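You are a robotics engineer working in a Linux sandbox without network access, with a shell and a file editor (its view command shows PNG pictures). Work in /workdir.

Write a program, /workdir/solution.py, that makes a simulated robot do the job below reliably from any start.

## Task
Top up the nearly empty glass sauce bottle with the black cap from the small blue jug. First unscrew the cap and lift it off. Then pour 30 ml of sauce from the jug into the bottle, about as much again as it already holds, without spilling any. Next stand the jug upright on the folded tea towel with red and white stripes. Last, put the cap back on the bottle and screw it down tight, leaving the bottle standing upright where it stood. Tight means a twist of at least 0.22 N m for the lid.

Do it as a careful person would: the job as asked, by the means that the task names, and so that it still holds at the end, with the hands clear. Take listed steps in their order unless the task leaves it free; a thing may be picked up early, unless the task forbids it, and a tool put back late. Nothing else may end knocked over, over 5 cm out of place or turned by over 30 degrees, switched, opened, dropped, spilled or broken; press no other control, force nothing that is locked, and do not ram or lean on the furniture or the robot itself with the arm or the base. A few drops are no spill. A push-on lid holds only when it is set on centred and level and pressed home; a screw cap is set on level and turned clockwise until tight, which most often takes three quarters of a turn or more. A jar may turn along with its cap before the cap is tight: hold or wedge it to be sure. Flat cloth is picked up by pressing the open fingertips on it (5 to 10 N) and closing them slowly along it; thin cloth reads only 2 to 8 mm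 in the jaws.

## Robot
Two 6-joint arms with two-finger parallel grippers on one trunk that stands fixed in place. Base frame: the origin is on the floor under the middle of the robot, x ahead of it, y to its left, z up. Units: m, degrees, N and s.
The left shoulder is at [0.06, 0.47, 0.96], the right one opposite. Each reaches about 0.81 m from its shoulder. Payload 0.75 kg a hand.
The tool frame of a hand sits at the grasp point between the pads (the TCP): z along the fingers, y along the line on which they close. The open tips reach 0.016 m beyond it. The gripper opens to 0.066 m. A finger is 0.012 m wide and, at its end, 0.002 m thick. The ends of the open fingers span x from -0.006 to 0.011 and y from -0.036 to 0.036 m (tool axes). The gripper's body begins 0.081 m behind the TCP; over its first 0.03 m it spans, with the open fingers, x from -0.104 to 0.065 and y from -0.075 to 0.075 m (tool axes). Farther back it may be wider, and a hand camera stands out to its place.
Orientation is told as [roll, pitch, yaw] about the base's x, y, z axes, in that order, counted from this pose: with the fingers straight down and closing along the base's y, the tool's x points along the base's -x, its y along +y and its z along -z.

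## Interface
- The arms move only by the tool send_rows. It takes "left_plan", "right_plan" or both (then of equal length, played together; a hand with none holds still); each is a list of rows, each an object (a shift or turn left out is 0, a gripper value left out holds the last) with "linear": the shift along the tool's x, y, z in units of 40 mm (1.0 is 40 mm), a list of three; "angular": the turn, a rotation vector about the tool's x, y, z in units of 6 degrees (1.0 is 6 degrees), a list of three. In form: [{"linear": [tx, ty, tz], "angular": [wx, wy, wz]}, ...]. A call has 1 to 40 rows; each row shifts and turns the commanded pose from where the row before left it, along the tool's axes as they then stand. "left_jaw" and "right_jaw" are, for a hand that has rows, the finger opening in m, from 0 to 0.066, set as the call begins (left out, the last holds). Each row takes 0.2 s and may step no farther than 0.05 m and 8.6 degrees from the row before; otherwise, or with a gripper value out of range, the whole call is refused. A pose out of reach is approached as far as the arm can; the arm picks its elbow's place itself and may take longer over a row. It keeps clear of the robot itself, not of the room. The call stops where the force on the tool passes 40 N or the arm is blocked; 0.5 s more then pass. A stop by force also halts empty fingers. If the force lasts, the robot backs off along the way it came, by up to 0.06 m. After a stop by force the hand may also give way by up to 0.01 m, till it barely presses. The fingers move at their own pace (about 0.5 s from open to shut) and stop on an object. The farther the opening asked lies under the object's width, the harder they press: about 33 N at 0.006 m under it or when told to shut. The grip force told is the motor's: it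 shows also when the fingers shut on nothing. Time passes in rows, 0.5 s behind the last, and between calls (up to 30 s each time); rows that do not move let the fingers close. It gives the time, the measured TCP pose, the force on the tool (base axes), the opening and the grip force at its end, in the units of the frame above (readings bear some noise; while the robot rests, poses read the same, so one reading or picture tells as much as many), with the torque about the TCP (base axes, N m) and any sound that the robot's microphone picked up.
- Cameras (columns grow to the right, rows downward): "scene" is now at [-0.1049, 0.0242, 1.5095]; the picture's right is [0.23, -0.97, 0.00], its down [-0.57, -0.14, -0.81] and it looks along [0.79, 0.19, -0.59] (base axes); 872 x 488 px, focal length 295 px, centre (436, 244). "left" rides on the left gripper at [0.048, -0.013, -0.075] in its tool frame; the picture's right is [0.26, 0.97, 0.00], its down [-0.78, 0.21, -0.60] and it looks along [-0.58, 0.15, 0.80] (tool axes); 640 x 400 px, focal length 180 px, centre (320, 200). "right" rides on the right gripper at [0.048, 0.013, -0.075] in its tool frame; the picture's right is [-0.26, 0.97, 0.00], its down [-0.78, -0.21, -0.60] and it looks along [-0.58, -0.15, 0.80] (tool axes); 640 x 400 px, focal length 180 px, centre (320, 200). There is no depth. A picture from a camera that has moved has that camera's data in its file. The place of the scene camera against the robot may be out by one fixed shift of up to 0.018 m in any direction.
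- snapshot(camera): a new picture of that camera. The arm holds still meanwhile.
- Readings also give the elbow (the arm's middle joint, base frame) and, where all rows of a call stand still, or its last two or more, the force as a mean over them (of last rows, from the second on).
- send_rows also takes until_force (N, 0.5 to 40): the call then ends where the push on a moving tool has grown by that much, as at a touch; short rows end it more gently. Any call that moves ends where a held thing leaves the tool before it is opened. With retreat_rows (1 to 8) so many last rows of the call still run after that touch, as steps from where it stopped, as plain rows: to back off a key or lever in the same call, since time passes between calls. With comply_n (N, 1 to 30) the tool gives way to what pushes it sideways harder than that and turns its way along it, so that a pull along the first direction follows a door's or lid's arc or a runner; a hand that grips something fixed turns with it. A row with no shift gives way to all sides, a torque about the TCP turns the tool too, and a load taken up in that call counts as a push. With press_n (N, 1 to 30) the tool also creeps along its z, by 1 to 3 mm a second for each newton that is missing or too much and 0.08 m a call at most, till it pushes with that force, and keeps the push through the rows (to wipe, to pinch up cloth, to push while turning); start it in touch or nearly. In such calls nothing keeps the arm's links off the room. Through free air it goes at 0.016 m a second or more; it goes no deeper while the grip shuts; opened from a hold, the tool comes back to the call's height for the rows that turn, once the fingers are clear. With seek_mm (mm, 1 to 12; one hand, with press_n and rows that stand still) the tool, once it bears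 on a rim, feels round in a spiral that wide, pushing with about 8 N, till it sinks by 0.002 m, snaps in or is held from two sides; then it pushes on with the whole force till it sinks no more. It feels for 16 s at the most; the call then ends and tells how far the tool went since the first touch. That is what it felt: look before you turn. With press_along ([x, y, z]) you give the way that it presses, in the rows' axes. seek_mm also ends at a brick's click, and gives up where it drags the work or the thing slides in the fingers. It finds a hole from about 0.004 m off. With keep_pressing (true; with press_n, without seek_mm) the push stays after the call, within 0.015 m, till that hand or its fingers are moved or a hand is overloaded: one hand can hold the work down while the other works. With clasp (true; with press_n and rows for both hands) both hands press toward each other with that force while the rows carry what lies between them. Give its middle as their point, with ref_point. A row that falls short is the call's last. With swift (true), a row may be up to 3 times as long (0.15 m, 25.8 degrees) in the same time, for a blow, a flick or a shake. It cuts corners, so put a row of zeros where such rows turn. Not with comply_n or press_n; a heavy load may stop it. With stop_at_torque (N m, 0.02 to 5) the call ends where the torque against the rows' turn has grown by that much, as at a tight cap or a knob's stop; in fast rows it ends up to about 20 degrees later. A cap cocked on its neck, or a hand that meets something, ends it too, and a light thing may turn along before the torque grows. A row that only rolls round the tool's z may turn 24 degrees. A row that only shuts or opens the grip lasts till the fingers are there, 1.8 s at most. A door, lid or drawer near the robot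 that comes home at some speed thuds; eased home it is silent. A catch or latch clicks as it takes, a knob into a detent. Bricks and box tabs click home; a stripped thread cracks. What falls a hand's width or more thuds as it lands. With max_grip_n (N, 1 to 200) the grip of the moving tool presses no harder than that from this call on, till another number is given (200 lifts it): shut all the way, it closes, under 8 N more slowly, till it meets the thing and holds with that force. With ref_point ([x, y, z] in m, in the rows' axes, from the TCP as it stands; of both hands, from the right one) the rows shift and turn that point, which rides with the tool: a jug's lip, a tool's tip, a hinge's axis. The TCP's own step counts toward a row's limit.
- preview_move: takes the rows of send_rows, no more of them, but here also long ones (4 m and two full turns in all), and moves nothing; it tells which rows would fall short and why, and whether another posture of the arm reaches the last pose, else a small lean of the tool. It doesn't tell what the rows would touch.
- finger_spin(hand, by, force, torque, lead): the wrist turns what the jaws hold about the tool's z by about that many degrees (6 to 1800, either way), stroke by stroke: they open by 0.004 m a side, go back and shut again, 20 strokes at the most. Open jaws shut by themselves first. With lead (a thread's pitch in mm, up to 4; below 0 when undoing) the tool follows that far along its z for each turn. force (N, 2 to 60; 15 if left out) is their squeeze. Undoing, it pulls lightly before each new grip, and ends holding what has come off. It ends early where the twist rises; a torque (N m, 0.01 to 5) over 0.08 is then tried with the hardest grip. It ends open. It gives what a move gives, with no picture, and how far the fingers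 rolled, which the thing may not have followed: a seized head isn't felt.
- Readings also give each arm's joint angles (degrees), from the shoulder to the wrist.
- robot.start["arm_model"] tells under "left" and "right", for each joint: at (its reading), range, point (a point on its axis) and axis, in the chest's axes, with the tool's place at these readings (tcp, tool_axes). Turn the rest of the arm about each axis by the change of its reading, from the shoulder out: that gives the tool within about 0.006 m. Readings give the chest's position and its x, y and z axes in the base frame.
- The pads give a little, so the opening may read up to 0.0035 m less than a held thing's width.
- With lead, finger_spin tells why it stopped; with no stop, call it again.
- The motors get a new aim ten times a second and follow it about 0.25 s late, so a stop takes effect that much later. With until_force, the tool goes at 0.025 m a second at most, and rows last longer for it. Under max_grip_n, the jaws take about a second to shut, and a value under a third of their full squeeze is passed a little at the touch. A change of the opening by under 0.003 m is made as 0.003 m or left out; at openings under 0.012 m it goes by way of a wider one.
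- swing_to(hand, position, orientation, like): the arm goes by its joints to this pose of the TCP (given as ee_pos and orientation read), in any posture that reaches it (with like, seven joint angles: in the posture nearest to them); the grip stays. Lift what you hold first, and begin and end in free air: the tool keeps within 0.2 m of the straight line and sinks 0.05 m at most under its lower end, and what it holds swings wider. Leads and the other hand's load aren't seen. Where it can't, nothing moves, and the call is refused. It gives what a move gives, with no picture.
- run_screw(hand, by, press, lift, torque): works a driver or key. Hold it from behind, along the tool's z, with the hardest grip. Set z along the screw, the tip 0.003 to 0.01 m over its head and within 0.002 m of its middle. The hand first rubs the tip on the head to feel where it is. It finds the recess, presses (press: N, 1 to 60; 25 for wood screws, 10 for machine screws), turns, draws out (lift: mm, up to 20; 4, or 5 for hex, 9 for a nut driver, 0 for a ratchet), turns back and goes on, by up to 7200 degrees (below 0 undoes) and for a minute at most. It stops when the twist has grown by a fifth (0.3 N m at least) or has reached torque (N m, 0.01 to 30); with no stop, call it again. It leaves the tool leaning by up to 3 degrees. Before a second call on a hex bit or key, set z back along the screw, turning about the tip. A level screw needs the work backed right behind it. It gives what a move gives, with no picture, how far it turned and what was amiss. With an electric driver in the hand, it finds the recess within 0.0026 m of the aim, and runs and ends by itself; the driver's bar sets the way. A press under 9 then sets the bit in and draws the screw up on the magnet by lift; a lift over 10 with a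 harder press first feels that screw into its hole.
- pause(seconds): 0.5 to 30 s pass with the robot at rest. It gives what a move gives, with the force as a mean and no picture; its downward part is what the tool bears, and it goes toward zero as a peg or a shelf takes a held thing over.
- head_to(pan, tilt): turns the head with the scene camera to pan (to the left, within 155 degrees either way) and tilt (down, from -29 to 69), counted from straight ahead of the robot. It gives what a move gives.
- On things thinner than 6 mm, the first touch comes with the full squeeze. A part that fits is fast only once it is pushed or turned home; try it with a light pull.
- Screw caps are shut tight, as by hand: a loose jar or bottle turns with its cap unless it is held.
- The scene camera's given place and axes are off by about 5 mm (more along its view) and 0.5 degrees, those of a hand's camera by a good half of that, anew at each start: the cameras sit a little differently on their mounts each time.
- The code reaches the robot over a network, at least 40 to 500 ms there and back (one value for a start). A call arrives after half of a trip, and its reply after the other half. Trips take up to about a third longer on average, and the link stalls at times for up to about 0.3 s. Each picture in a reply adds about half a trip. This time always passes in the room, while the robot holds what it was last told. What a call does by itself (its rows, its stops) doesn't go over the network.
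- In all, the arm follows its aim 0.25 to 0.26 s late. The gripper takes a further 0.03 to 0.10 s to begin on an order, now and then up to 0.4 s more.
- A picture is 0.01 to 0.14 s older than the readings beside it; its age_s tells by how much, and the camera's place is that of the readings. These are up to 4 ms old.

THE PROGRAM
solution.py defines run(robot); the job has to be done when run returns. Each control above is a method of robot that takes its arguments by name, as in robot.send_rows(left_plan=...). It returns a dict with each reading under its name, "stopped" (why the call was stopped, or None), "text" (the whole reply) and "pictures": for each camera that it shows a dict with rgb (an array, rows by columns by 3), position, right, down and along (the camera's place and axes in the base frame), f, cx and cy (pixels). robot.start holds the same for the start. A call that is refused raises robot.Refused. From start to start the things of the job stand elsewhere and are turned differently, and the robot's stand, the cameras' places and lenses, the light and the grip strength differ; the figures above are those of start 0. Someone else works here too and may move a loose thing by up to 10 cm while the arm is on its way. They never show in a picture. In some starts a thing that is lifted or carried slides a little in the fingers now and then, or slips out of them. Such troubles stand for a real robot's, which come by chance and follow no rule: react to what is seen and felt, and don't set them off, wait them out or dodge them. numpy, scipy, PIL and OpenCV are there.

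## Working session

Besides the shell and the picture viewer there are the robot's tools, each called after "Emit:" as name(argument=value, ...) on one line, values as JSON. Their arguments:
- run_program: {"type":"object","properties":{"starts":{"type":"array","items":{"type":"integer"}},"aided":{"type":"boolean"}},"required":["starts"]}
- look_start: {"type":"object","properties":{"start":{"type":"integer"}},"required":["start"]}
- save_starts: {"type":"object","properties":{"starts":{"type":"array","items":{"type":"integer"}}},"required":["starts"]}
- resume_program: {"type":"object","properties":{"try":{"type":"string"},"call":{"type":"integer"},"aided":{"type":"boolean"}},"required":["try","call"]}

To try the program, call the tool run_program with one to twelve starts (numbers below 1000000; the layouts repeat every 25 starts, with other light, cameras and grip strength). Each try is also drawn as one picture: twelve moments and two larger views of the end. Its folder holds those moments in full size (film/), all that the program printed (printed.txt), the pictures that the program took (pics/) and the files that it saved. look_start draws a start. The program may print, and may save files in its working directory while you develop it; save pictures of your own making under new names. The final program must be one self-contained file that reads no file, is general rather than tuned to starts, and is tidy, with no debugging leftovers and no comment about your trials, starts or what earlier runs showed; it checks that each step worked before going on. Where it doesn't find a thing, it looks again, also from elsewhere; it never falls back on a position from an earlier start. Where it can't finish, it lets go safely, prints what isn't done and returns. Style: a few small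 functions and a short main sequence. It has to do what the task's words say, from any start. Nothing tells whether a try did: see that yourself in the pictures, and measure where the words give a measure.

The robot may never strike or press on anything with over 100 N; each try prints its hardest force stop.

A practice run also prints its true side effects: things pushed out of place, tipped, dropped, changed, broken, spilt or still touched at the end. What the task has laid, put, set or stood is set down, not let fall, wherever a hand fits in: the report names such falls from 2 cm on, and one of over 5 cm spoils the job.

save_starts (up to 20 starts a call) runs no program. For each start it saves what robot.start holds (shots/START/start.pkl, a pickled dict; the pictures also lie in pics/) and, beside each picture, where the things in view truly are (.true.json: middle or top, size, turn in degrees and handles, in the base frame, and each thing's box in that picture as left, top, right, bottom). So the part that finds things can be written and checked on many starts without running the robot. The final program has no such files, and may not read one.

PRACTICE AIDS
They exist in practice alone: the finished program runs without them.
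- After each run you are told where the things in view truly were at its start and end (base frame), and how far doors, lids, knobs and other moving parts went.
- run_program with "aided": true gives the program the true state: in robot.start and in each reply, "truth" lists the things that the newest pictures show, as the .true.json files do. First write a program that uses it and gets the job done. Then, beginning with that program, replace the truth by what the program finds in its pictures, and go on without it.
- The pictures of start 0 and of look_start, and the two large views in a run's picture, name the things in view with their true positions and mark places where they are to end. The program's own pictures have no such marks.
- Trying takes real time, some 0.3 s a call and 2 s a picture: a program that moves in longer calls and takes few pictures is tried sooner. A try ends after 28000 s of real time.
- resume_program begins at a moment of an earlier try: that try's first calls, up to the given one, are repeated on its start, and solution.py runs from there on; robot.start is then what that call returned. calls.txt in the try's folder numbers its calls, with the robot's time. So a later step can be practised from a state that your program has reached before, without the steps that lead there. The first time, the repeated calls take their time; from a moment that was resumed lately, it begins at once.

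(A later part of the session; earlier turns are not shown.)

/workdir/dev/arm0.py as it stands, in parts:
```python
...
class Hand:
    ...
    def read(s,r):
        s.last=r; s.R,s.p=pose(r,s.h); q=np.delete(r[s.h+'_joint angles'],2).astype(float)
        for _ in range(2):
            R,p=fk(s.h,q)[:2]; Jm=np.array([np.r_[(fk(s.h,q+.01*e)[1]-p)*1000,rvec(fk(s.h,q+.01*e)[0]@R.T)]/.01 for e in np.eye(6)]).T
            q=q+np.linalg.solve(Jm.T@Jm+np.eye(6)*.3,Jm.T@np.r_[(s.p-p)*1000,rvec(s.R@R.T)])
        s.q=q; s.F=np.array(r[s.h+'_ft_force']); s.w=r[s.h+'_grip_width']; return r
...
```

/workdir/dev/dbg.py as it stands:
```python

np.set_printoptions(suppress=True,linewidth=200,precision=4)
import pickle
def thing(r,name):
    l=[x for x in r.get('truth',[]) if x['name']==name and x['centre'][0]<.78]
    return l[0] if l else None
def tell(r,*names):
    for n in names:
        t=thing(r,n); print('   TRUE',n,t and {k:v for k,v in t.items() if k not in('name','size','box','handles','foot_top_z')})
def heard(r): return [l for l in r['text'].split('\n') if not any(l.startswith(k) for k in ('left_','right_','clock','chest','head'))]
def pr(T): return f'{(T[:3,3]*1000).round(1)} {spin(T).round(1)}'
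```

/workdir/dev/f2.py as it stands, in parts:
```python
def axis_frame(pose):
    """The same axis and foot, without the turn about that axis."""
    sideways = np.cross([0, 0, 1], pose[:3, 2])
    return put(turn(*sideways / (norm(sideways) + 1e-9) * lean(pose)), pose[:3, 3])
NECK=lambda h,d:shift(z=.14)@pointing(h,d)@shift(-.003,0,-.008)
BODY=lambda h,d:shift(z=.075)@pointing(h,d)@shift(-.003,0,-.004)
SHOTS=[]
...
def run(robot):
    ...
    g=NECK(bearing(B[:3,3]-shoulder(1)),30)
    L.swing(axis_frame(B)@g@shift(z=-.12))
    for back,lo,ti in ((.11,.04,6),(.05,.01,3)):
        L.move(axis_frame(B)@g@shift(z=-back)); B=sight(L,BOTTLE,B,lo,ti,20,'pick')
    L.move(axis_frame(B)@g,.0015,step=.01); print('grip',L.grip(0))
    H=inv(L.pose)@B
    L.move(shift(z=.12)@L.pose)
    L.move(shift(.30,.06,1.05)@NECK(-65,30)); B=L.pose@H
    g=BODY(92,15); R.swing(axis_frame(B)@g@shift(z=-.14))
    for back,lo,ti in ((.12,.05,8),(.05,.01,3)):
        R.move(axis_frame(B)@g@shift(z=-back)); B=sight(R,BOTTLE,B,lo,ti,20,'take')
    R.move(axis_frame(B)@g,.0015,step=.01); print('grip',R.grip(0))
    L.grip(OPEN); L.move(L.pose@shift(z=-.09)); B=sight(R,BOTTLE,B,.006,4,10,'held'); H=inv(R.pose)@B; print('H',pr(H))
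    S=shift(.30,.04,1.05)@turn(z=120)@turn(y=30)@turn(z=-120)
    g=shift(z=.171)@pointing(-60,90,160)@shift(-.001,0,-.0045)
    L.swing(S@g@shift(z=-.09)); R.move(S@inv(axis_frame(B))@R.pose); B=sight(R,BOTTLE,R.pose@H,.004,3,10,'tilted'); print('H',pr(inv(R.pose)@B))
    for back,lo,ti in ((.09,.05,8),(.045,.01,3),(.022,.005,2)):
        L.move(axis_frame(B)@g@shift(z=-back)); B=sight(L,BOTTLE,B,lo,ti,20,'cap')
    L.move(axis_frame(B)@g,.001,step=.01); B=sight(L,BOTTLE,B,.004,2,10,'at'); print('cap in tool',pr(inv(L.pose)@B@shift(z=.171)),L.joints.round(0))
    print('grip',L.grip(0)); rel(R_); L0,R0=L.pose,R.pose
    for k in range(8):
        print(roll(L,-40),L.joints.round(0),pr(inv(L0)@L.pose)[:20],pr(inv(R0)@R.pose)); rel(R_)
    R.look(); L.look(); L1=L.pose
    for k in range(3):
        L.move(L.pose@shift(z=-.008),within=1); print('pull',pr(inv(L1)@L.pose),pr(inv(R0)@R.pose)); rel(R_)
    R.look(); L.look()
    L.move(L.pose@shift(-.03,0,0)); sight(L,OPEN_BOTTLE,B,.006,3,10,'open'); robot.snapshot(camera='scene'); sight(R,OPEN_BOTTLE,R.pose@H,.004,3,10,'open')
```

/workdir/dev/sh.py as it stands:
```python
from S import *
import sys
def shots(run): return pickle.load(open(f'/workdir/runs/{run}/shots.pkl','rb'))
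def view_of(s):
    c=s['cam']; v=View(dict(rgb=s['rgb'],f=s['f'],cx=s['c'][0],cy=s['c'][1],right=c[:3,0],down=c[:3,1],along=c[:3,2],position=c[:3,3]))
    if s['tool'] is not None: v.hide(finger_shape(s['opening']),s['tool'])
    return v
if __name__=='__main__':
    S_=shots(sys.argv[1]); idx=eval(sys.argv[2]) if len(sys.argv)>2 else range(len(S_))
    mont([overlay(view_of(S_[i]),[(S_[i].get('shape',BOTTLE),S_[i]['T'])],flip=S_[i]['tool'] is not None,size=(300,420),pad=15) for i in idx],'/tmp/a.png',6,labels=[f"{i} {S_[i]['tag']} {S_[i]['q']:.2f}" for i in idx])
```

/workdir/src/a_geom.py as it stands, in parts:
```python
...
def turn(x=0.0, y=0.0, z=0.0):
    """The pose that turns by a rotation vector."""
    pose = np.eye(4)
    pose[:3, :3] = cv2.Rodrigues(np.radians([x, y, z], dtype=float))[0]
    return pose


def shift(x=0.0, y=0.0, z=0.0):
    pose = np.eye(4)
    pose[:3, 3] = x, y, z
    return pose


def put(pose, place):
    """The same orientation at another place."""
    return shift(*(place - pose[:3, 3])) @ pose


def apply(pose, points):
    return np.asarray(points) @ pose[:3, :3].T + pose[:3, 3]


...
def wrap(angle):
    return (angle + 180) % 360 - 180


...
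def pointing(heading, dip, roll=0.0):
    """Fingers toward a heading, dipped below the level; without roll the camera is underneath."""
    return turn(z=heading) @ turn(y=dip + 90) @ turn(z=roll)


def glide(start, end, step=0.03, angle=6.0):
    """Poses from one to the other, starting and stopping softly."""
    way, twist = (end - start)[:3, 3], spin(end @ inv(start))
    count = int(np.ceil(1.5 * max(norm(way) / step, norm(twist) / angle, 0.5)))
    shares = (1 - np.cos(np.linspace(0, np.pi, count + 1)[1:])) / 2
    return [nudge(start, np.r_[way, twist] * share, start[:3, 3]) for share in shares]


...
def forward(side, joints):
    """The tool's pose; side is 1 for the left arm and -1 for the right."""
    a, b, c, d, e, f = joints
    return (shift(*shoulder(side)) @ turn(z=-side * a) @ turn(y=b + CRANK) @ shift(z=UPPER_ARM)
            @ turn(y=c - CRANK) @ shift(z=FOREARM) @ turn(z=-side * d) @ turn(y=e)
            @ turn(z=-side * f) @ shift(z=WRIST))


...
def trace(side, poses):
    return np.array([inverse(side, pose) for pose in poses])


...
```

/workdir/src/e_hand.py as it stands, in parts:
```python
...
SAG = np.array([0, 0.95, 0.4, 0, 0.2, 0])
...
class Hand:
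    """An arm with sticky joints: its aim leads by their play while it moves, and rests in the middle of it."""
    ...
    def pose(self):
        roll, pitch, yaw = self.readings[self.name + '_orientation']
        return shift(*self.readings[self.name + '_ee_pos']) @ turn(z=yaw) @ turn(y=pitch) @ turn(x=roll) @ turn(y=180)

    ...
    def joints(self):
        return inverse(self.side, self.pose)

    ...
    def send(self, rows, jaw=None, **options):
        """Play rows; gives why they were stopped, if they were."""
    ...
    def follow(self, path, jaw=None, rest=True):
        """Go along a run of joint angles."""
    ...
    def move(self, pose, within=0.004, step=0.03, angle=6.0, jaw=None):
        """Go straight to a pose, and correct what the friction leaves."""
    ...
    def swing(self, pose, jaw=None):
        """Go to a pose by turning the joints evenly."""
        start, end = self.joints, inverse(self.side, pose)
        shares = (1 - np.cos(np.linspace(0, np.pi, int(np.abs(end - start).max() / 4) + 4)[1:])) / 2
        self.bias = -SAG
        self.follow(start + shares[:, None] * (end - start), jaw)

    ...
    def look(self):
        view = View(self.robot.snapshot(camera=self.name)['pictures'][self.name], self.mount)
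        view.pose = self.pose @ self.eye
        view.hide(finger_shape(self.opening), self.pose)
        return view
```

View /tmp/a.png

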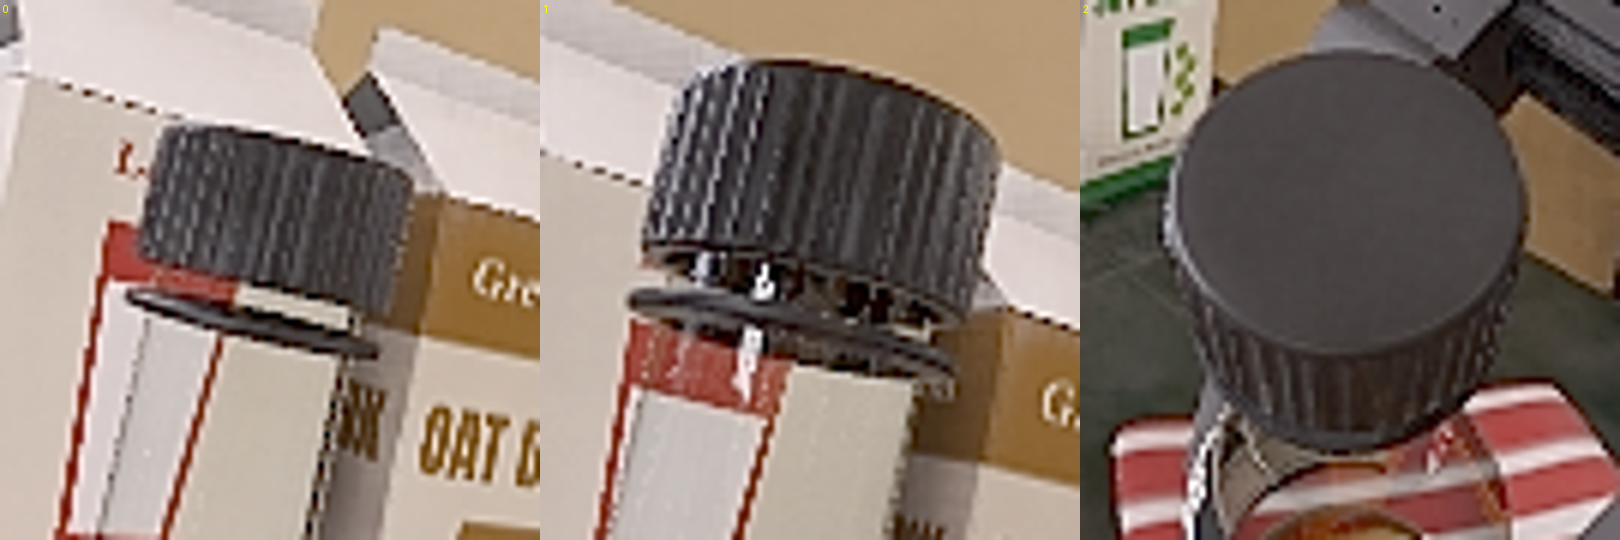

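Emit:
run_program(starts=[12,15], aided=true)

```text
start 12: the program ran to its end; ended at 110 s after 60 calls; force stops 0; side effects: bottle was pushed out of place; bottle is still touched; picture: runs/014_start12/film.png
truly, at the start (base frame, m): hot sauce bottle middle [0.402, 0.006, 0.999], turned -4.0 degrees; cream jug middle [0.482, 0.174, 0.965], turned 180.0 degrees; folded tea towel middle [0.354, -0.166, 0.923], turned -152.0 degrees; lid middle [0.402, 0.006, 1.078], turned -4.0 degrees; empty seltzer can middle [0.368, 0.435, 0.976], turned -90.0 degrees; empty seltzer can middle [0.368, 0.52, 0.976], turned -90.0 degrees; empty seltzer can middle [0.368, 0.35, 0.976], turned -90.0 degrees; date stamp middle [0.378, 0.234, 0.954], turned -90.0 degrees; can crusher ram middle [0.628, 0.4, 1.134], slid to -0.0 (shut 0.0, open 0.126); label card middle [0.538, 0.264, 0.916], turned 0.0 degrees; can crusher lever middle [0.675, 0.356, 1.301], turned to -0.0 degrees (shut 0.0, open 115.0); dirty plate middle [0.458, 0.78, 0.927], turned 180.0 degrees
truly, at the end (base frame, m): hot sauce bottle middle [0.276, 0.083, 1.122], turned -15.0 degrees; cream jug middle [0.482, 0.174, 0.965], turned 180.0 degrees; folded tea towel middle [0.354, -0.166, 0.923], turned -152.0 degrees; lid middle [0.244, 0.152, 1.207], turned -59.0 degrees; date stamp middle [0.378, 0.234, 0.954], turned -90.0 degrees; empty seltzer can middle [0.368, 0.35, 0.976], turned -90.0 degrees; label card middle [0.538, 0.264, 0.916], turned 0.0 degrees; empty seltzer can middle [0.368, 0.435, 0.976], turned -90.0 degrees; returns cupboard drawer middle [0.489, 0.12, 0.751], slid to 0.0 (shut 0.0, open 0.42); empty carton middle [0.7, 0.0, 1.032], turned -90.0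 degrees
truly, parts that move: can crusher ram slides from 0 (shut) to 126 (open) mm: -0 at the start, -0 to -0 on the way, -0 at the end; can crusher lever turns from 0 (shut) to 115 (open) degrees: -0 at the start, -0 to -0 on the way, -0 at the end; returns cupboard drawer slides from 0 (shut) to 420 (open) mm: 0 at the start, 0 to 0 on the way, 0 at the end
.34, 0.31, -0.04] 0.0283 []
None [  64.   -8.   76.   -5.   81. -117.] [-0.  -0.5 -0.1] [   [ 0.3 -0.1  0.1] [0.1 0.  0.1]
   lid-bottle 79.7 yaw 37.0 tilts 30 30 [0.276, 0.083, 1.124] F [1.6, -0.4, 0.5] [-0.7, -0.6, 0.4] M [-0.24, -0.05, -0.09] 0.0283 []
None [ 64.  -8.  76.  -5.  81. -77.] [-0.2 -0.9 -0.3] [   [ 0.6 -0.5  0. ] [0.  0.1 0.1]
   lid-bottle 79.7 yaw 72.0 tilts 30 30 [0.277, 0.083, 1.124] F [0.8, 2.6, -0.2] [0.0, -0.4, 0.2] M [-0.25, -0.17, -0.06] 0.0283 []
None [ 63.  -8.  76.  -4.  81. -37.] [-0.3 -1.2 -0.4] [   [ 1.1 -1.1 -0.1] [0.1 0.1 0.3]
   lid-bottle 82.2 yaw 112.0 tilts 30 30 [0.278, 0.082, 1.123] F [1.7, -2.3, 7.1] [0.2, -1.7, 0.6] M [0.4, 0.07, -0.02] 0.0283 []
None [64. -8. 76. -5. 81.  3.] [-0.4 -1.  -0.4] [   [ 1.5 -1.5 -0.2] [0.2 0.2 0.3]
   lid-bottle 81.9 yaw 158.0 tilts 30 30 [0.278, 0.082, 1.123] F [1.1, -1.5, 4.5] [1.6, -1.7, 0.2] M [0.42, 0.02, 0.04] 0.0283 []
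None [64. -8. 76. -4. 81. 43.] [-0.5 -0.6 -0.5] [ - [ 1.9 -1.7 -0. ] [0.1 0.2 0.4]
   lid-bottle 81.9 yaw -161.0 tilts 30 30 [0.278, 0.082, 1.123] F [-1.3, 0.9, -0.8] [2.5, 2.9, 0.3] M [-0.02, -0.25, 0.05] 0.0283 []
None [64. -8. 76. -4. 81. 83.] [-0.5 -0.1 -0.7] [   [ 2.  -1.4  0.1] [0.2 0.3 0.3]
   lid-bottle 82.2 yaw -126.0 tilts 30 30 [0.278, 0.082, 1.123] F [1.0, -2.7, 5.3] [2.8, 2.4, 0.3] M [0.44, 0.12, 0.03] 0.0283 []
None [ 64.  -8.  76.  -4.  81. 123.] [-0.4  0.2 -0.8] [-0 [ 2.4 -1.1  0.6] [0.1 0.4 0.1]
   lid-bottle 82.6 yaw -89.0 tilts 30 30 [0.278, 0.082, 1.122] F [1.5, -4.7, 6.0] [1.8, 1.3, 0.4] M [0.3, 0.21, 0.0] 0.0283 []
None [ 64.  -8.  76.  -4.  81. 163.] [-0.3  0.  -0.9] [-0 [ 2.4 -0.8  0.6] [0.1 0.4 0.1]
   lid-bottle 82.9 yaw -45.0 tilts 30 30 [0.278, 0.082, 1.122] F [-0.3, -0.8, 2.6] [1.8, 1.0, 0.6] M [0.23, 0.19, -0.01] 0.0283 []
pull [  1.3  -0.3 -10.5] [ 0.3  0.2 -0.1] [ 1.8 -0.4  0.8] [0.  0.3 0. ]
   lid-bottle 93.0 yaw -44.0 tilts 30 31 [0.277, 0.082, 1.122] F [4.0, -4.5, 7.3] [1.0, 1.5, 0.3] M [0.37, 0.28, 0.0] 0.0283 []
pull [  2.7  -0.5 -19.7] [ 0.4  0.5 -0.2] [ 1.7 -0.3  0.8] [0.  0.2 0.1]
   lid-bottle 101.6 yaw -44.0 tilts 30 31 [0.277, 0.083, 1.122] F [1.2, -3.3, 5.1] [0.2, 1.1, 1.0] M [0.37, 0.21, 0.05] 0.0283 []
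pull [  4.2  -0.2 -28.3] [ 0.6  0.7 -0.3] [ 1.5 -0.1  0.7] [0.  0.2 0.1]
   lid-bottle 110.0 yaw -44.0 tilts 30 31 [0.277, 0.083, 1.122] F [-0.6, -0.2, -2.8] [0.9, 0.8, -1.4] M [-0.09, -0.04, 0.0] 0.0283 []
open left q 0.24 moved [ 0.8  0.1 -1.1] [-0.3 -0.6 -3.7]
open right q 0.29 moved [ 0.2  1.2 -1.2] [-1.6  1.9  4. ]

start 15: the program ran to its end; ended at 102 s after 59 calls; force stops 0; side effects: bottle was pushed out of place; bottle is still touched; picture: runs/014_start15/film.png
truly, at the start (base frame, m): hot sauce bottle middle [0.41, 0.089, 0.999], turned -124.0 degrees; cream jug middle [0.571, 0.165, 0.965], turned 176.0 degrees; folded tea towel middle [0.408, -0.101, 0.923], turned -141.0 degrees; lid middle [0.41, 0.089, 1.078], turned -124.0 degrees; empty seltzer can middle [0.368, 0.5, 0.976], turned -90.0 degrees; empty seltzer can middle [0.368, 0.585, 0.976], turned -90.0 degrees; empty seltzer can middle [0.368, 0.67, 0.976], turned -90.0 degrees; date stamp middle [0.378, 0.238, 0.954], turned -90.0 degrees; can crusher ram middle [0.628, 0.55, 1.134], slid to -0.0 (shut 0.0, open 0.126); label card middle [0.538, 0.268, 0.916], turned 0.0 degrees; can crusher lever middle [0.675, 0.506, 1.301], turned to -0.0 degrees (shut 0.0, open 115.0)
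truly, at the end (base frame, m): hot sauce bottle middle [0.282, 0.065, 1.111], turned -138.0 degrees; cream jug middle [0.571, 0.165, 0.965], turned 176.0 degrees; folded tea towel middle [0.408, -0.101, 0.923], turned -141.0 degrees; lid middle [0.261, 0.125, 1.197], turned -177.0 degrees; date stamp middle [0.378, 0.238, 0.954], turned -90.0 degrees; label card middle [0.538, 0.268, 0.916], turned 0.0 degrees; empty carton middle [0.7, 0.035, 1.032], turned -90.0 degrees; empty carton middle [0.7, 0.15, 1.032], turned -90.0 degrees; empty seltzer can middle [0.368, 0.5, 0.976], turned -90.0 degrees; empty carton middle [0.7, -0.08, 1.032], turned -90.0 degrees
truly, parts that move: can crusher ram slides from 0 (shut) to 126 (open) mm: -0 at the start, -0 to -0 on the way, -0 at the end; can crusher lever turns from 0 (shut) to 115 (open) degrees: -0 at the start, -0 to -0 on the way, -0 at the end; returns cupboard drawer slides from 0 (shut) to 420 (open) mm: 0 at the start, 0 to 0 on the way, 0 at the end
   0.   66.    0.   89. -118.] [ 0.5  5.4 -0.8] [ - [-0.2 -0.2  0.1] [-0.  -0.1  0.6]
   lid-bottle 80.1 yaw 35.0 tilts 27 27 [0.287, 0.063, 1.111] F [-3.1, 1.8, 0.3] [2.6, 1.2, 0.0] M [-0.54, 0.07, -0.32] 0.0284 []
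None [ 63.   0.  66.   0.  89. -79.] [ 0.8  4.1 -3.4] [ - [ 0.  -1.  -0.1] [-0.1 -0.4  2.5]
   lid-bottle 80.6 yaw 75.0 tilts 30 29 [0.288, 0.064, 1.112] F [-3.9, 0.4, -0.9] [4.9, -2.0, 0.3] M [-1.02, -0.59, -0.3] 0.0284 []
None [ 63.   0.  66.   0.  89. -38.] [ 1.2  4.1 -3.5] [   [-1.   2.5  1.1] [-0.1  0.   0.7]
   lid-bottle 80.7 yaw 122.0 tilts 30 30 [0.284, 0.065, 1.11] F [-1.7, -0.1, 4.4] [0.9, -0.3, 0.6] M [0.06, 0.09, -0.1] 0.0284 []
None [62.  0. 66.  0. 89.  2.] [ 1.5  2.7 -3.2] [   [-0.8  2.7  1.4] [-0.1  0.1 -1.2]
   lid-bottle 81.6 yaw 161.0 tilts 31 31 [0.284, 0.065, 1.11] F [-3.5, 4.4, -1.7] [0.9, -1.2, 0.4] M [-0.5, 0.05, -0.28] 0.0284 []
None [62.  0. 66. -0. 89. 41.] [ 1.3  1.5 -3.6] [   [0.6 0.1 0.6] [ 0.1 -0.  -0.4]
   lid-bottle 81.4 yaw -165.0 tilts 32 32 [0.286, 0.065, 1.111] F [-2.1, 4.8, 3.8] [4.3, -6.0, 0.5] M [-0.81, -0.09, -0.65] 0.0284 []
None [62.  0. 66.  0. 89. 81.] [ 2.7  1.5 -5.2] [   [-0.7  2.3  1.3] [-0.2 -0.   0.2]
   lid-bottle 81.8 yaw -127.0 tilts 28 28 [0.284, 0.065, 1.111] F [-2.5, 1.9, 4.4] [-0.7, -7.6, -1.8] M [-0.82, -0.49, -0.47] 0.0284 []
None [ 62.  -0.  66.   0.  89. 122.] [ 2.2  1.  -5.7] [ 0 [-0.6  2.8  1.7] [-0.1  0.2  0.2]
   lid-bottle 83.2 yaw -81.0 tilts 26 24 [0.284, 0.064, 1.11] F [-5.4, 6.5, -2.3] [-1.6, -5.1, -1.3] M [-0.38, -0.26, -0.02] 0.0284 []
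None [ 62.   0.  66.   0.  89. 162.] [ 1.8  1.9 -5.1] [-0 [0.9 0.2 1.2] [0.1 0.2 0.4]
   lid-bottle 84.4 yaw -40.0 tilts 26 22 [0.287, 0.063, 1.11] F [-0.6, -1.5, 7.0] [-0.3, -5.9, 0.2] M [0.02, 0.13, -0.1] 0.0284 []
pull [ 1.4 -2.6 -9.3] [ 0.4  0.3 -0.5] [-1.5  3.9  1.7] [-0.2  0.  -0.5]
   lid-bottle 91.6 yaw -40.0 tilts 26 19 [0.283, 0.065, 1.11] F [2.1, -6.4, 10.9] [-1.7, -4.8, -0.6] M [0.34, 0.28, -0.04] 0.0284 []
pull [  1.7  -6.1 -18.7] [ 0.9  0.7 -1.1] [-1.8  4.3  1.7] [-0.2  0.  -0.6]
   lid-bottle 99.7 yaw -40.0 tilts 26 20 [0.282, 0.065, 1.111] F [-2.0, 1.6, 0.1] [-1.2, -2.4, -0.2] M [0.31, 0.21, -0.06] 0.0284 []
pull [  2.4  -9.4 -24.5] [ 1.2  0.4 -1.8] [-2.1  4.3  1.7] [-0.2  0.  -0.6]
   lid-bottle 105.9 yaw -39.0 tilts 26 19 [0.282, 0.065, 1.111] F [-2.3, 1.6, -2.5] [-0.9, -2.5, 0.1] M [0.38, 0.24, 0.05] 0.0284 []
open left q 0.2 moved [-3.4 -6.9  1.4] [ 3.9 -1.4  3.4]
open right q 0.17 moved [-3.5 -4.4  2.4] [ 3.6 -3.  -1.5]
```

```bash
cd /workdir; head -16 runs/014_start15/printed.txt | cut -c1-200; cd dev; python sh.py 014_start15; python - <<'E'
from sh import *
import glob
for r in ('014_start12','014_start15'):
    print(sorted(os.path.basename(f) for f in glob.glob(f'../runs/{r}/pics/*.png')))
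E
```

```text
pick left q 0.27 moved [ 5.7 -4.7  0.4] [ 2.8  4.6 12.1]
pick left q 0.27 moved [-1.5  2.6  1.3] [ 0.6 -0.9 11.1]
grip 0.0234
take right q 0.3 moved [ 1.5 22.6 -7.3] [-10.2  -1.5   6.6]
take right q 0.17 moved [-1.1 -2.1  6.2] [-0.2 -1.1 -7.1]
grip 0.0443
held right q 0.17 moved [-0.9 -3.7  8.6] [ 2.8 -1.8 -6.4]
H [67.3  0.3 23.4] [-49.5 -99.5  36.2]
tilted right q 0.24 moved [-0.  -9.6  4. ] [ 4.2 -0.4 -0.9]
H [67.7  0.4 23.2] [ -49.2 -103.6   33.6]
cap left q 0.16 moved [ -2.4  -8.2 -10. ] [ 2.1  1.1 -2.8]
cap left q 0.15 moved [0.2 1.6 1. ] [ 0.9  0.3 -2.4]
cap left q 0.15 moved [ 1.  -0.4 -1.7] [-0.3  0.7 -0.5]
at left q 0.1 moved [1.8 0.7 0. ] [-2.1 -1.2  4.2]
cap in tool [0.4 0.4 5.7] [  -3.  -177.1   -0.7] [  62.    1.   66.   -0.   90. -158.]
grip 0.0284
['000_left.png', '000_right.png', '000_scene.png', '004_left.png', '006_left.png', '020_right.png', '023_right.png', '031_right.png', '038_right.png', '041_left.png', '044_left.png', '046_left.png', '053_left.png', '065_right.png', '066_left.png', '071_right.png', '072_left.png', '075_left.png', '076_scene.png', '077_right.png']
['000_left.png', '000_right.png', '000_scene.png', '005_left.png', '008_left.png', '020_right.png', '023_right.png', '031_right.png', '036_right.png', '039_left.png', '041_left.png', '044_left.png', '050_left.png', '062_right.png', '063_left.png', '068_right.png', '069_left.png', '073_left.png', '074_scene.png', '075_right.png']
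```

View /tmp/a.png

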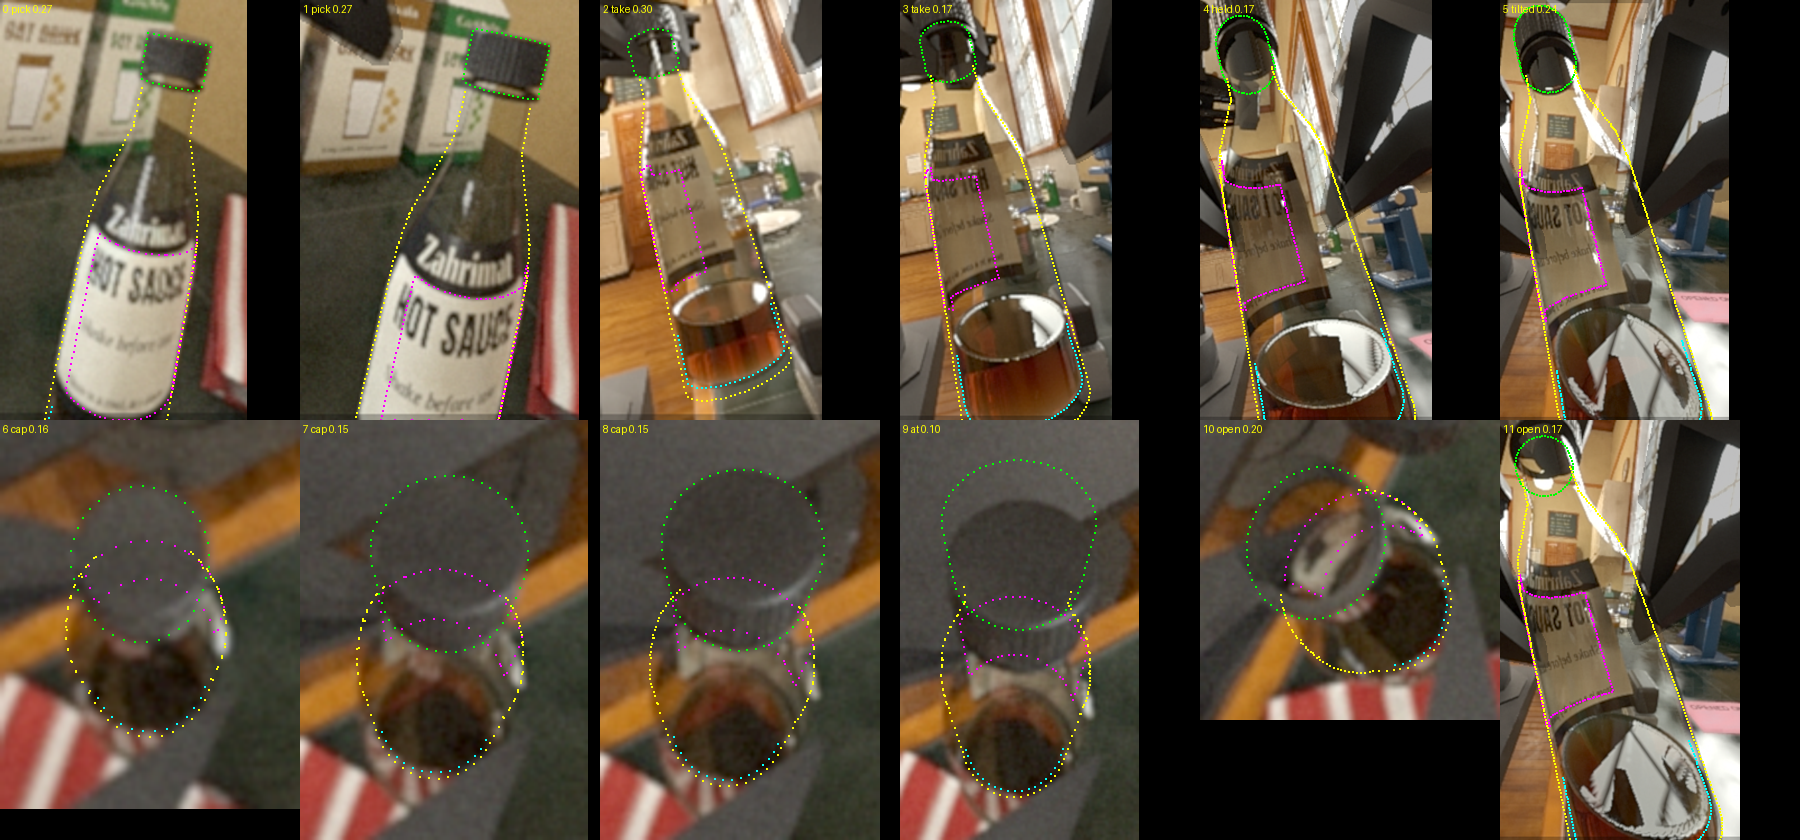

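```bash
cd /workdir; tail -16 runs/014_start12/calls.txt | cut -c1-100; cat > dev/f3.py <<'E'

def rel(R_,tag=''):
    b,l=thing(R_,'hot sauce bottle'),thing(R_,'lid')
    if b and l: print(tag,'d',round(norm(np.subtract(l['centre'],b['centre']))*1000,1),'yaw',wrap(l['yaw']-b['yaw']),'byaw',b['yaw'],'tilts',b['tilt'],l['tilt'],b['centre'],'w',R_['left_grip_width'],[x[:150] for x in heard(R_) if 'sound' in x or 'stopped' in x or 'hear' in x],end=' ')
def roll(hand,by,per=10,**kw):
    n=int(np.ceil(abs(by)/per)); hand.aim=hand.aim@turn(z=by); return hand.send([{'angular':[0,0,by/n/6]}]*n,**kw)
def mk(robot,name,R_):
    h=Hand.__new__(Hand); h.robot,h.name,h.readings,h.side=robot,name,R_,1 if name=='left' else -1; h.bias=-SAG; h.aim=forward(h.side,h.joints-SAG); return h
def run(robot):
    R_=dict(robot.start); L,R=mk(robot,'left',R_),mk(robot,'right',R_)
    R0=R.pose; top=L.pose@shift(-.004,0,.028)
    P=top@shift(OFF[0],OFF[1],0)@shift(z=.012)@turn(OFF[2],OFF[3],0)@shift(z=-.012)
    def rep(tag): rel(R_,tag); print('L',(inv(P)@L.pose)[:3,3].round(4)*1000,L.joints[5].round(0),'R',((R.pose-R0)[:3,3]@P[:3,:3]).round(4)*1000,'Mz',round(np.dot(R_['left_moment'],P[:3,2]),2),'Fz',round(np.dot(R_['left_ft_force'],P[:3,2]),1))
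    L.move(P@shift(z=-.018),.001); rep('over')
    L.follow(trace(1,glide(L.pose,P@shift(z=-.002),.003)),rest=False); rep('down')
    L.send([{}]*8,press_n=5); rep('press'); print(heard(R_))
    for k in range(8):
        s=roll(L,40,5,press_n=5,stop_at_torque=.3); rep('roll')
        if s: break
    R.look=lambda:robot.snapshot(camera='right'); R.look()
    for k in range(2):
        s=roll(L,10,2,stop_at_torque=.5); rep('more')
E
(cat src/a_geom.py src/b_vis.py src/c_fit.py src/e_hand.py dev/dbg.py; echo "OFF=(0,0,0,0)"; cat dev/f3.py) > solution.py
```

```text
45 93.8 s send_rows
46 95.3 s send_rows
47 96.8 s send_rows
48 98.3 s send_rows
49 100.0 s send_rows
50 100.2 s snapshot
51 100.5 s snapshot
52 102.3 s send_rows
53 104.0 s send_rows
54 105.7 s send_rows
55 105.9 s snapshot
56 106.2 s snapshot
57 108.2 s send_rows
58 108.4 s snapshot
59 109.1 s snapshot
60 109.4 s snapshot
```

Emit:
resume_program(try="014_start12", call=54, aided=true)

```text
start 12: the program ran to its end; ended at 142 s after 17 calls; force stops 0; side effects: bottle was pushed out of place; bottle is still touched; picture: runs/015_start12/film.png
truly, at the start (base frame, m): hot sauce bottle middle [0.402, 0.006, 0.999], turned -4.0 degrees; cream jug middle [0.482, 0.174, 0.965], turned 180.0 degrees; folded tea towel middle [0.354, -0.166, 0.923], turned -152.0 degrees; lid middle [0.402, 0.006, 1.078], turned -4.0 degrees; empty seltzer can middle [0.368, 0.435, 0.976], turned -90.0 degrees; empty seltzer can middle [0.368, 0.52, 0.976], turned -90.0 degrees; empty seltzer can middle [0.368, 0.35, 0.976], turned -90.0 degrees; date stamp middle [0.378, 0.234, 0.954], turned -90.0 degrees; can crusher ram middle [0.628, 0.4, 1.134], slid to -0.0 (shut 0.0, open 0.126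); label card middle [0.538, 0.264, 0.916], turned 0.0 degrees; can crusher lever middle [0.675, 0.356, 1.301], turned to -0.0 degrees (shut 0.0, open 115.0); dirty plate middle [0.458, 0.78, 0.927], turned 180.0 degrees
truly, at the end (base frame, m): hot sauce bottle middle [0.287, 0.065, 1.11], turned -54.0 degrees; cream jug middle [0.482, 0.174, 0.965], turned 180.0 degrees; folded tea towel middle [0.354, -0.166, 0.923], turned -152.0 degrees; lid middle [0.264, 0.103, 1.176], turned -17.0 degrees; date stamp middle [0.378, 0.234, 0.954], turned -90.0 degrees; empty seltzer can middle [0.368, 0.35, 0.976], turned -90.0 degrees; label card middle [0.538, 0.264, 0.916], turned 0.0 degrees; empty seltzer can middle [0.368, 0.435, 0.976], turned -90.0 degrees; returns cupboard drawer middle [0.489, 0.12, 0.751], slid to 0.0 (shut 0.0, open 0.42); empty carton middle [0.7, 0.0, 1.032], turned -90.0 degrees
truly, parts that move: can crusher ram slides from 0 (shut) to 126 (open) mm: -0 at the start, -0 to -0 on the way, -0 at the end; can crusher lever turns from 0 (shut) to 115 (open) degrees: -0 at the start, -0 to -0 on the way, -0 at the end; returns cupboard drawer slides from 0 (shut) to 420 (open) mm: 0 at the start, 0 to 0 on the way, 0 at the end
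over d 99.1 yaw -44.0 byaw -15.0 tilts 30 31 [0.276, 0.083, 1.123] w 0.0283 [] L [ -0.1  -2.  -18. ] 163.0 R [-0.1  0.3 -0.4] Mz 0.03 Fz 2.2
down d 91.5 yaw -45.0 byaw -14.0 tilts 31 32 [0.28, 0.08, 1.12] w 0.0283 [] L [ 1.2 -2.3 -5.5] 163.0 R [ 1.3 -2.1  4.2] Mz 0.05 Fz -12.5
press d 91.7 yaw -45.0 byaw -14.0 tilts 31 32 [0.281, 0.079, 1.119] w 0.0283 [] L [ 1.4 -2.2 -4.2] 163.0 R [ 1.3 -2.4  5.8] Mz 0.08 Fz -11.7
["left joints allow a turn about the tool's z of: [330.0, -10.0]"]
roll d 82.4 yaw -88.0 byaw -14.0 tilts 31 31 [0.283, 0.079, 1.118] w 0.0283 [] L [ 1.3 -0.4  6.8] 124.0 R [ 1.5 -4.1  6.8] Mz -0.07 Fz -9.5
roll d 82.3 yaw -125.0 byaw -14.0 tilts 31 32 [0.285, 0.077, 1.117] w 0.0283 [] L [ 0.9 -1.1  9.4] 84.0 R [ 2.6 -5.3  9. ] Mz -0.07 Fz -11.1
roll d 81.0 yaw -160.0 byaw -14.0 tilts 32 32 [0.288, 0.076, 1.115] w 0.0283 [] L [ 0.1 -2.6 12.8] 44.0 R [ 3.5 -7.2 11.8] Mz -0.09 Fz -13.6
roll d 81.2 yaw 160.0 byaw -14.0 tilts 32 32 [0.288, 0.075, 1.114] w 0.0283 [] L [-0.2 -4.1 14.7] 4.0 R [ 3.6 -7.6 13.1] Mz -0.14 Fz -14.3
roll d 80.2 yaw 114.0 byaw -14.0 tilts 30 31 [0.289, 0.075, 1.113] w 0.0283 [] L [ 1.7 -3.9 16.8] -36.0 R [ 2.8 -7.7 14.2] Mz -0.08 Fz -20.9
roll d 79.6 yaw 73.0 byaw -13.0 tilts 31 32 [0.29, 0.074, 1.111] w 0.0283 [] L [ 1.6 -3.5 19.9] -76.0 R [ 3.  -8.7 16.7] Mz -0.1 Fz -17.1
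roll d 79.2 yaw 39.0 byaw -13.0 tilts 32 32 [0.291, 0.074, 1.11] w 0.0283 [] L [ 0.9 -3.9 21.4] -115.0 R [ 2.4 -8.5 17.5] Mz -0.4 Fz -20.3
roll d 80.2 yaw 34.0 byaw -35.0 tilts 32 32 [0.288, 0.068, 1.109] w 0.0283 [] L [ 4.8 -1.5 23.8] -154.0 R [-0.1 -5.3 16.4] Mz -0.71 Fz -11.9
more d 79.8 yaw 36.0 byaw -47.0 tilts 33 33 [0.287, 0.067, 1.109] w 0.0283 [] L [ 5.2 -0.2 24.3] -164.0 R [-1.1 -5.  15.5] Mz -0.51 Fz -12.8
more d 79.6 yaw 37.0 byaw -54.0 tilts 34 34 [0.287, 0.065, 1.11] w 0.0283 [] L [ 4.8 -0.4 24.8] -172.0 R [-1.4 -5.3 15.4] Mz -1.02 Fz -12.2
```

```bash
cd /workdir; python - <<'E'
s=open('dev/f3.py').read()
s=s[:s.index('def run(')]+'''def run(robot):
    R_=dict(robot.start); L,R=mk(robot,'left',R_),mk(robot,'right',R_)
    R0=R.pose; top=L.pose@shift(-.004,0.001,.028); ax=np.array([-.023,.038,.066]); ax=-top[:3,2]
    def d():
        b,l=thing(R_,'hot sauce bottle'),thing(R_,'lid'); v=np.subtract(l['centre'],b['centre'])@top[:3,:3]*1000; return f"({v[0]:.0f},{v[1]:.0f},{-v[2]:.0f}) t{b['tilt']},{l['tilt']} rd{(inv(top)@L.pose)[2,3]*1000-(R.pose-R0)[:3,3]@top[:3,2]*1000:.0f}"
    for mode,ox,oy,tx in TRIALS:
        P=top@shift(ox/1000,oy/1000,0)@shift(z=.012)@turn(tx,0,0)@shift(z=-.012)@turn(z=60)
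        R.move(R0,.001); L.move(P@shift(z=-.02),.001); out=[mode,(ox,oy,tx),d()]
        L.follow(trace(1,glide(L.pose,P@shift(z=-.002),.003)),rest=False); out+=['down',d()]
        if mode=='wig':
            roll(L,-50); out+=['ccw',d()]
            L.follow(trace(1,glide(L.pose,L.pose@shift(z=.005),.003)),rest=False); out+=['more',d()]
        if mode=='seek':
            L.send([{}]*5,press_n=5,seek_mm=6); out+=['seek',d(),heard(R_)[:-1]]; L.aim=L.pose
        if mode=='circ':
            base=L.pose@shift(z=.003)
            for r in (.003,.005):
                L.follow(trace(1,[base@shift(r*np.cos(a),r*np.sin(a),0) for a in np.arange(0,6.3,.4)]+[base]),rest=False); out+=['circ',d()]
        print(*out); L.swing(L.pose@shift(z=-.03))
'''
open('dev/f4.py','w').write(s)
E
(cat src/a_geom.py src/b_vis.py src/c_fit.py src/e_hand.py dev/dbg.py; echo "TRIALS=[('wig',0,0,0),('wig',0,2,0),('wig',2,0,0),('wig',-2,0,0),('wig',0,-2,0),('wig',0,4,0),('wig',4,0,0),('wig',0,0,8),('circ',0,4,0),('circ',-4,0,0),('circ',0,-6,0),('seek',0,4,0),('seek',-4,0,0),('seek',0,-6,0)]"; cat dev/f4.py) > solution.py
```

```text
(no output)
```

Emit:
resume_program(try="014_start12", call=54, aided=true)

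```text
start 12: the program ran to its end; ended at 423 s after 141 calls; force stops 0; side effects: bottle was pushed out of place; bottle is still touched; picture: runs/016_start12/film.png
truly, at the start (base frame, m): hot sauce bottle middle [0.402, 0.006, 0.999], turned -4.0 degrees; cream jug middle [0.482, 0.174, 0.965], turned 180.0 degrees; folded tea towel middle [0.354, -0.166, 0.923], turned -152.0 degrees; lid middle [0.402, 0.006, 1.078], turned -4.0 degrees; empty seltzer can middle [0.368, 0.435, 0.976], turned -90.0 degrees; empty seltzer can middle [0.368, 0.52, 0.976], turned -90.0 degrees; empty seltzer can middle [0.368, 0.35, 0.976], turned -90.0 degrees; date stamp middle [0.378, 0.234, 0.954], turned -90.0 degrees; can crusher ram middle [0.628, 0.4, 1.134], slid to -0.0 (shut 0.0, open 0.126); label card middle [0.538, 0.264, 0.916], turned 0.0 degrees; can crusher lever middle [0.675, 0.356, 1.301], turned to -0.0 degrees (shut 0.0, open 115.0); dirty plate middle [0.458, 0.78, 0.927], turned 180.0 degrees
truly, at the end (base frame, m): hot sauce bottle middle [0.288, 0.069, 1.108], turned -10.0 degrees; cream jug middle [0.482, 0.174, 0.965], turned 180.0 degrees; folded tea towel middle [0.354, -0.166, 0.923], turned -152.0 degrees; lid middle [0.286, 0.103, 1.174], turned -121.0 degrees; date stamp middle [0.378, 0.234, 0.954], turned -90.0 degrees; empty seltzer can middle [0.368, 0.35, 0.976], turned -90.0 degrees; label card middle [0.538, 0.264, 0.916], turned 0.0 degrees; empty seltzer can middle [0.368, 0.435, 0.976], turned -90.0 degrees; returns cupboard drawer middle [0.489, 0.12, 0.751], slid to 0.0 (shut 0.0, open 0.42); empty carton middle [0.7, 0.0, 1.032], turned -90.0 degrees
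truly, parts that move: can crusher ram slides from 0 (shut) to 126 (open) mm: -0 at the start, -0 to -0 on the way, -0 at the end; can crusher lever turns from 0 (shut) to 115 (open) degrees: -0 at the start, -0 to -0 on the way, -0 at the end; returns cupboard drawer slides from 0 (shut) to 420 (open) mm: 0 at the start, 0 to 0 on the way, 0 at the end
wig (0, 0, 0) (3,-5,102) t30,31 rd-20 down (2,-4,92) t31,32 rd-10 ccw (1,-1,92) t28,32 rd-9 more (2,-2,91) t27,32 rd-9
wig (0, 2, 0) (2,-2,105) t27,32 rd-22 down (1,-2,92) t27,32 rd-9 ccw (2,-2,87) t30,32 rd-5 more (3,-2,83) t30,30 rd-0
wig (2, 0, 0) (4,-5,99) t30,31 rd-16 down (3,-4,92) t31,31 rd-10 ccw (2,-5,92) t27,30 rd-9 more (3,-6,92) t27,31 rd-9
wig (-2, 0, 0) (-0,-5,104) t26,31 rd-21 down (-1,-5,91) t26,31 rd-9 ccw (-3,-1,92) t25,30 rd-9 more (-3,-1,92) t25,30 rd-9
wig (0, -2, 0) (1,-7,104) t25,31 rd-21 down (-2,-7,92) t26,32 rd-10 ccw (-3,-3,93) t23,30 rd-9 more (-2,-2,91) t23,31 rd-9
wig (0, 4, 0) (0,-2,105) t22,31 rd-22 down (1,-2,91) t23,31 rd-9 ccw (2,1,92) t25,30 rd-9 more (1,1,91) t25,31 rd-9
wig (4, 0, 0) (4,-5,104) t24,31 rd-20 down (3,-3,92) t25,31 rd-8 ccw (3,0,92) t26,30 rd-9 more (3,0,92) t26,30 rd-9
wig (0, 0, 8) (-1,-3,100) t25,35 rd-18 down (-2,-3,94) t26,35 rd-11 ccw (-5,4,92) t24,34 rd-10 more (-3,4,92) t23,35 rd-10
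circ (0, 4, 0) (1,1,106) t23,31 rd-22 down (-2,-0,92) t23,31 rd-9 circ (-3,0,92) t23,32 rd-9 circ (-2,-0,92) t22,32 rd-8
circ (-4, 0, 0) (-5,-3,103) t22,31 rd-21 down (-6,-2,93) t23,32 rd-9 circ (-4,-4,92) t22,32 rd-9 circ (-5,-7,88) t20,31 rd-4
circ (0, -6, 0) (1,-10,104) t20,31 rd-20 down (-1,-8,91) t21,31 rd-8 circ (0,-15,88) t20,31 rd-4 circ (0,-15,87) t20,31 rd-3
seek (0, 4, 0) (-0,-0,99) t20,31 rd-16 down (0,1,91) t21,32 rd-8 seek (5,2,91) t19,33 rd-7 ["left joints allow a turn about the tool's z of: [280.0, -70.0]", 'the left tool went since the first touch: [0.0051, -0.0079, -0.0044]']
seek (-4, 0, 0) (-3,-4,106) t18,31 rd-22 down (-2,-4,89) t18,31 rd-4 seek (4,-2,85) t17,34 rd-1 ["left joints allow a turn about the tool's z of: [270.0, -70.0]", 'the left tool went since the first touch: [0.0063, -0.0105, -0.0051]']
seek (0, -6, 0) (1,-10,107) t17,31 rd-21 down (-0,-10,87) t17,31 rd-2 seek (-2,-19,32) t26,32 rd57 ["left joints allow a turn about the tool's z of: [270.0, -70.0]", 'the left tool went since the first touch: [0.0151, -0.0117, -0.0182]']
```

```bash
cd /workdir; python - <<'E'
s=open('dev/f2.py').read()
s=s.replace("BODY=lambda h,d:shift(z=.075)@pointing(h,d)@shift(-.003,0,-.004)","BODY=lambda h,d:shift(z=.076)@pointing(h,d)@shift(0,0,.02)")
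s=s.replace("g=BODY(92,15); R.swing(axis_frame(B)@g@shift(z=-.14))","g=BODY(92,8); R.swing(axis_frame(B)@g@shift(z=-.16))").replace("((.12,.05,8),(.05,.01,3))","((.14,.05,8),(.07,.01,3))")
s=s.replace("""    for k in range(8):
        print(roll(L,-40),L.joints.round(0),pr(inv(L0)@L.pose)[:20],pr(inv(R0)@R.pose)); rel(R_)""","    print(roll(L,-320),L.joints.round(0),pr(inv(L0)@L.pose)[:20],pr(inv(R0)@R.pose)); rel(R_)")
s=s.replace("L.swing(S@g@shift(z=-.09));","L.swing(S@g@shift(z=-.09),jaw=.048);")
s=s[:s.index("    R.look(); L.look(); L1")]+'''    L1=L.pose; R1=R.pose; roll(L,10); L.look()
    L.move(L.pose@shift(z=-.025),within=.001); rel(R_); R.look(); L.look()
    ax=L1[:3,:3]; y=R1[:3,1]; x=y-ax[:,2]*(y@ax[:,2]); x/=norm(x); M0=np.eye(4); M0[:3,0]=x; M0[:3,2]=-ax[:,2]; M0[:3,1]=np.cross(M0[:3,2],x); M0[:3,3]=apply(L1,[0,0,.0205-.0095])
    def d():
        b,l=thing(R_,'hot sauce bottle'),thing(R_,'lid'); v=np.subtract(l['centre'],b['centre'])@M0[:3,:3]*1000; return f"({v[0]:.0f},{v[1]:.0f},{v[2]:.0f})t{b['tilt']},{l['tilt']}"
    C=inv(M0@shift(z=-.0095))@L1@turn(z=10)
    def go(*keys,rest=False):
        P=[L.pose]+[M@shift(dx/1000,0,h/1000)@turn(y=a)@C for dx,h,a in keys]
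        L.follow(trace(1,[p for a,b in zip(P,P[1:]) for p in glide(a,b,.002,1.5)]),rest=rest); return d()
    Mb=M0
    for ox,oy,oz,al in ((0,0,0,12),(0,3,0,12),(0,-3,0,12),(3,0,0,12),(-3,0,0,12),(2,2,3,12),(-2,-2,-3,12),(0,4,0,18),(0,-4,0,18),(3,3,0,18),(-3,-3,0,18)):
        M=Mb@shift(ox/1000,oy/1000,oz/1000); R.move(R1,.001)
        L.move(M@shift(.004,0,.015)@turn(y=al)@C,.001); out=[(ox,oy,oz,al),d()]
        out+=['down',go((4,-4,al)),'slide',go((-4,-7,al)),'level',go((-3,-13,0),(0,-14,0))]
        print(*out,flush=True)
        b,l=thing(R_,'hot sauce bottle'),thing(R_,'lid')
        if norm(np.subtract(l['centre'],b['centre']))<.086: Mb=put(Mb,apply(L.pose,[0,0,.011])-(R.pose-R1)[:3,3])
        L.follow(trace(1,glide(L.pose,L.pose@shift(z=-.028),.005)))
'''
open('dev/f5.py','w').write(s)
E
cat src/a_geom.py src/b_vis.py src/c_fit.py src/e_hand.py dev/dbg.py dev/f5.py > solution.py
```

```text
(no output)
```

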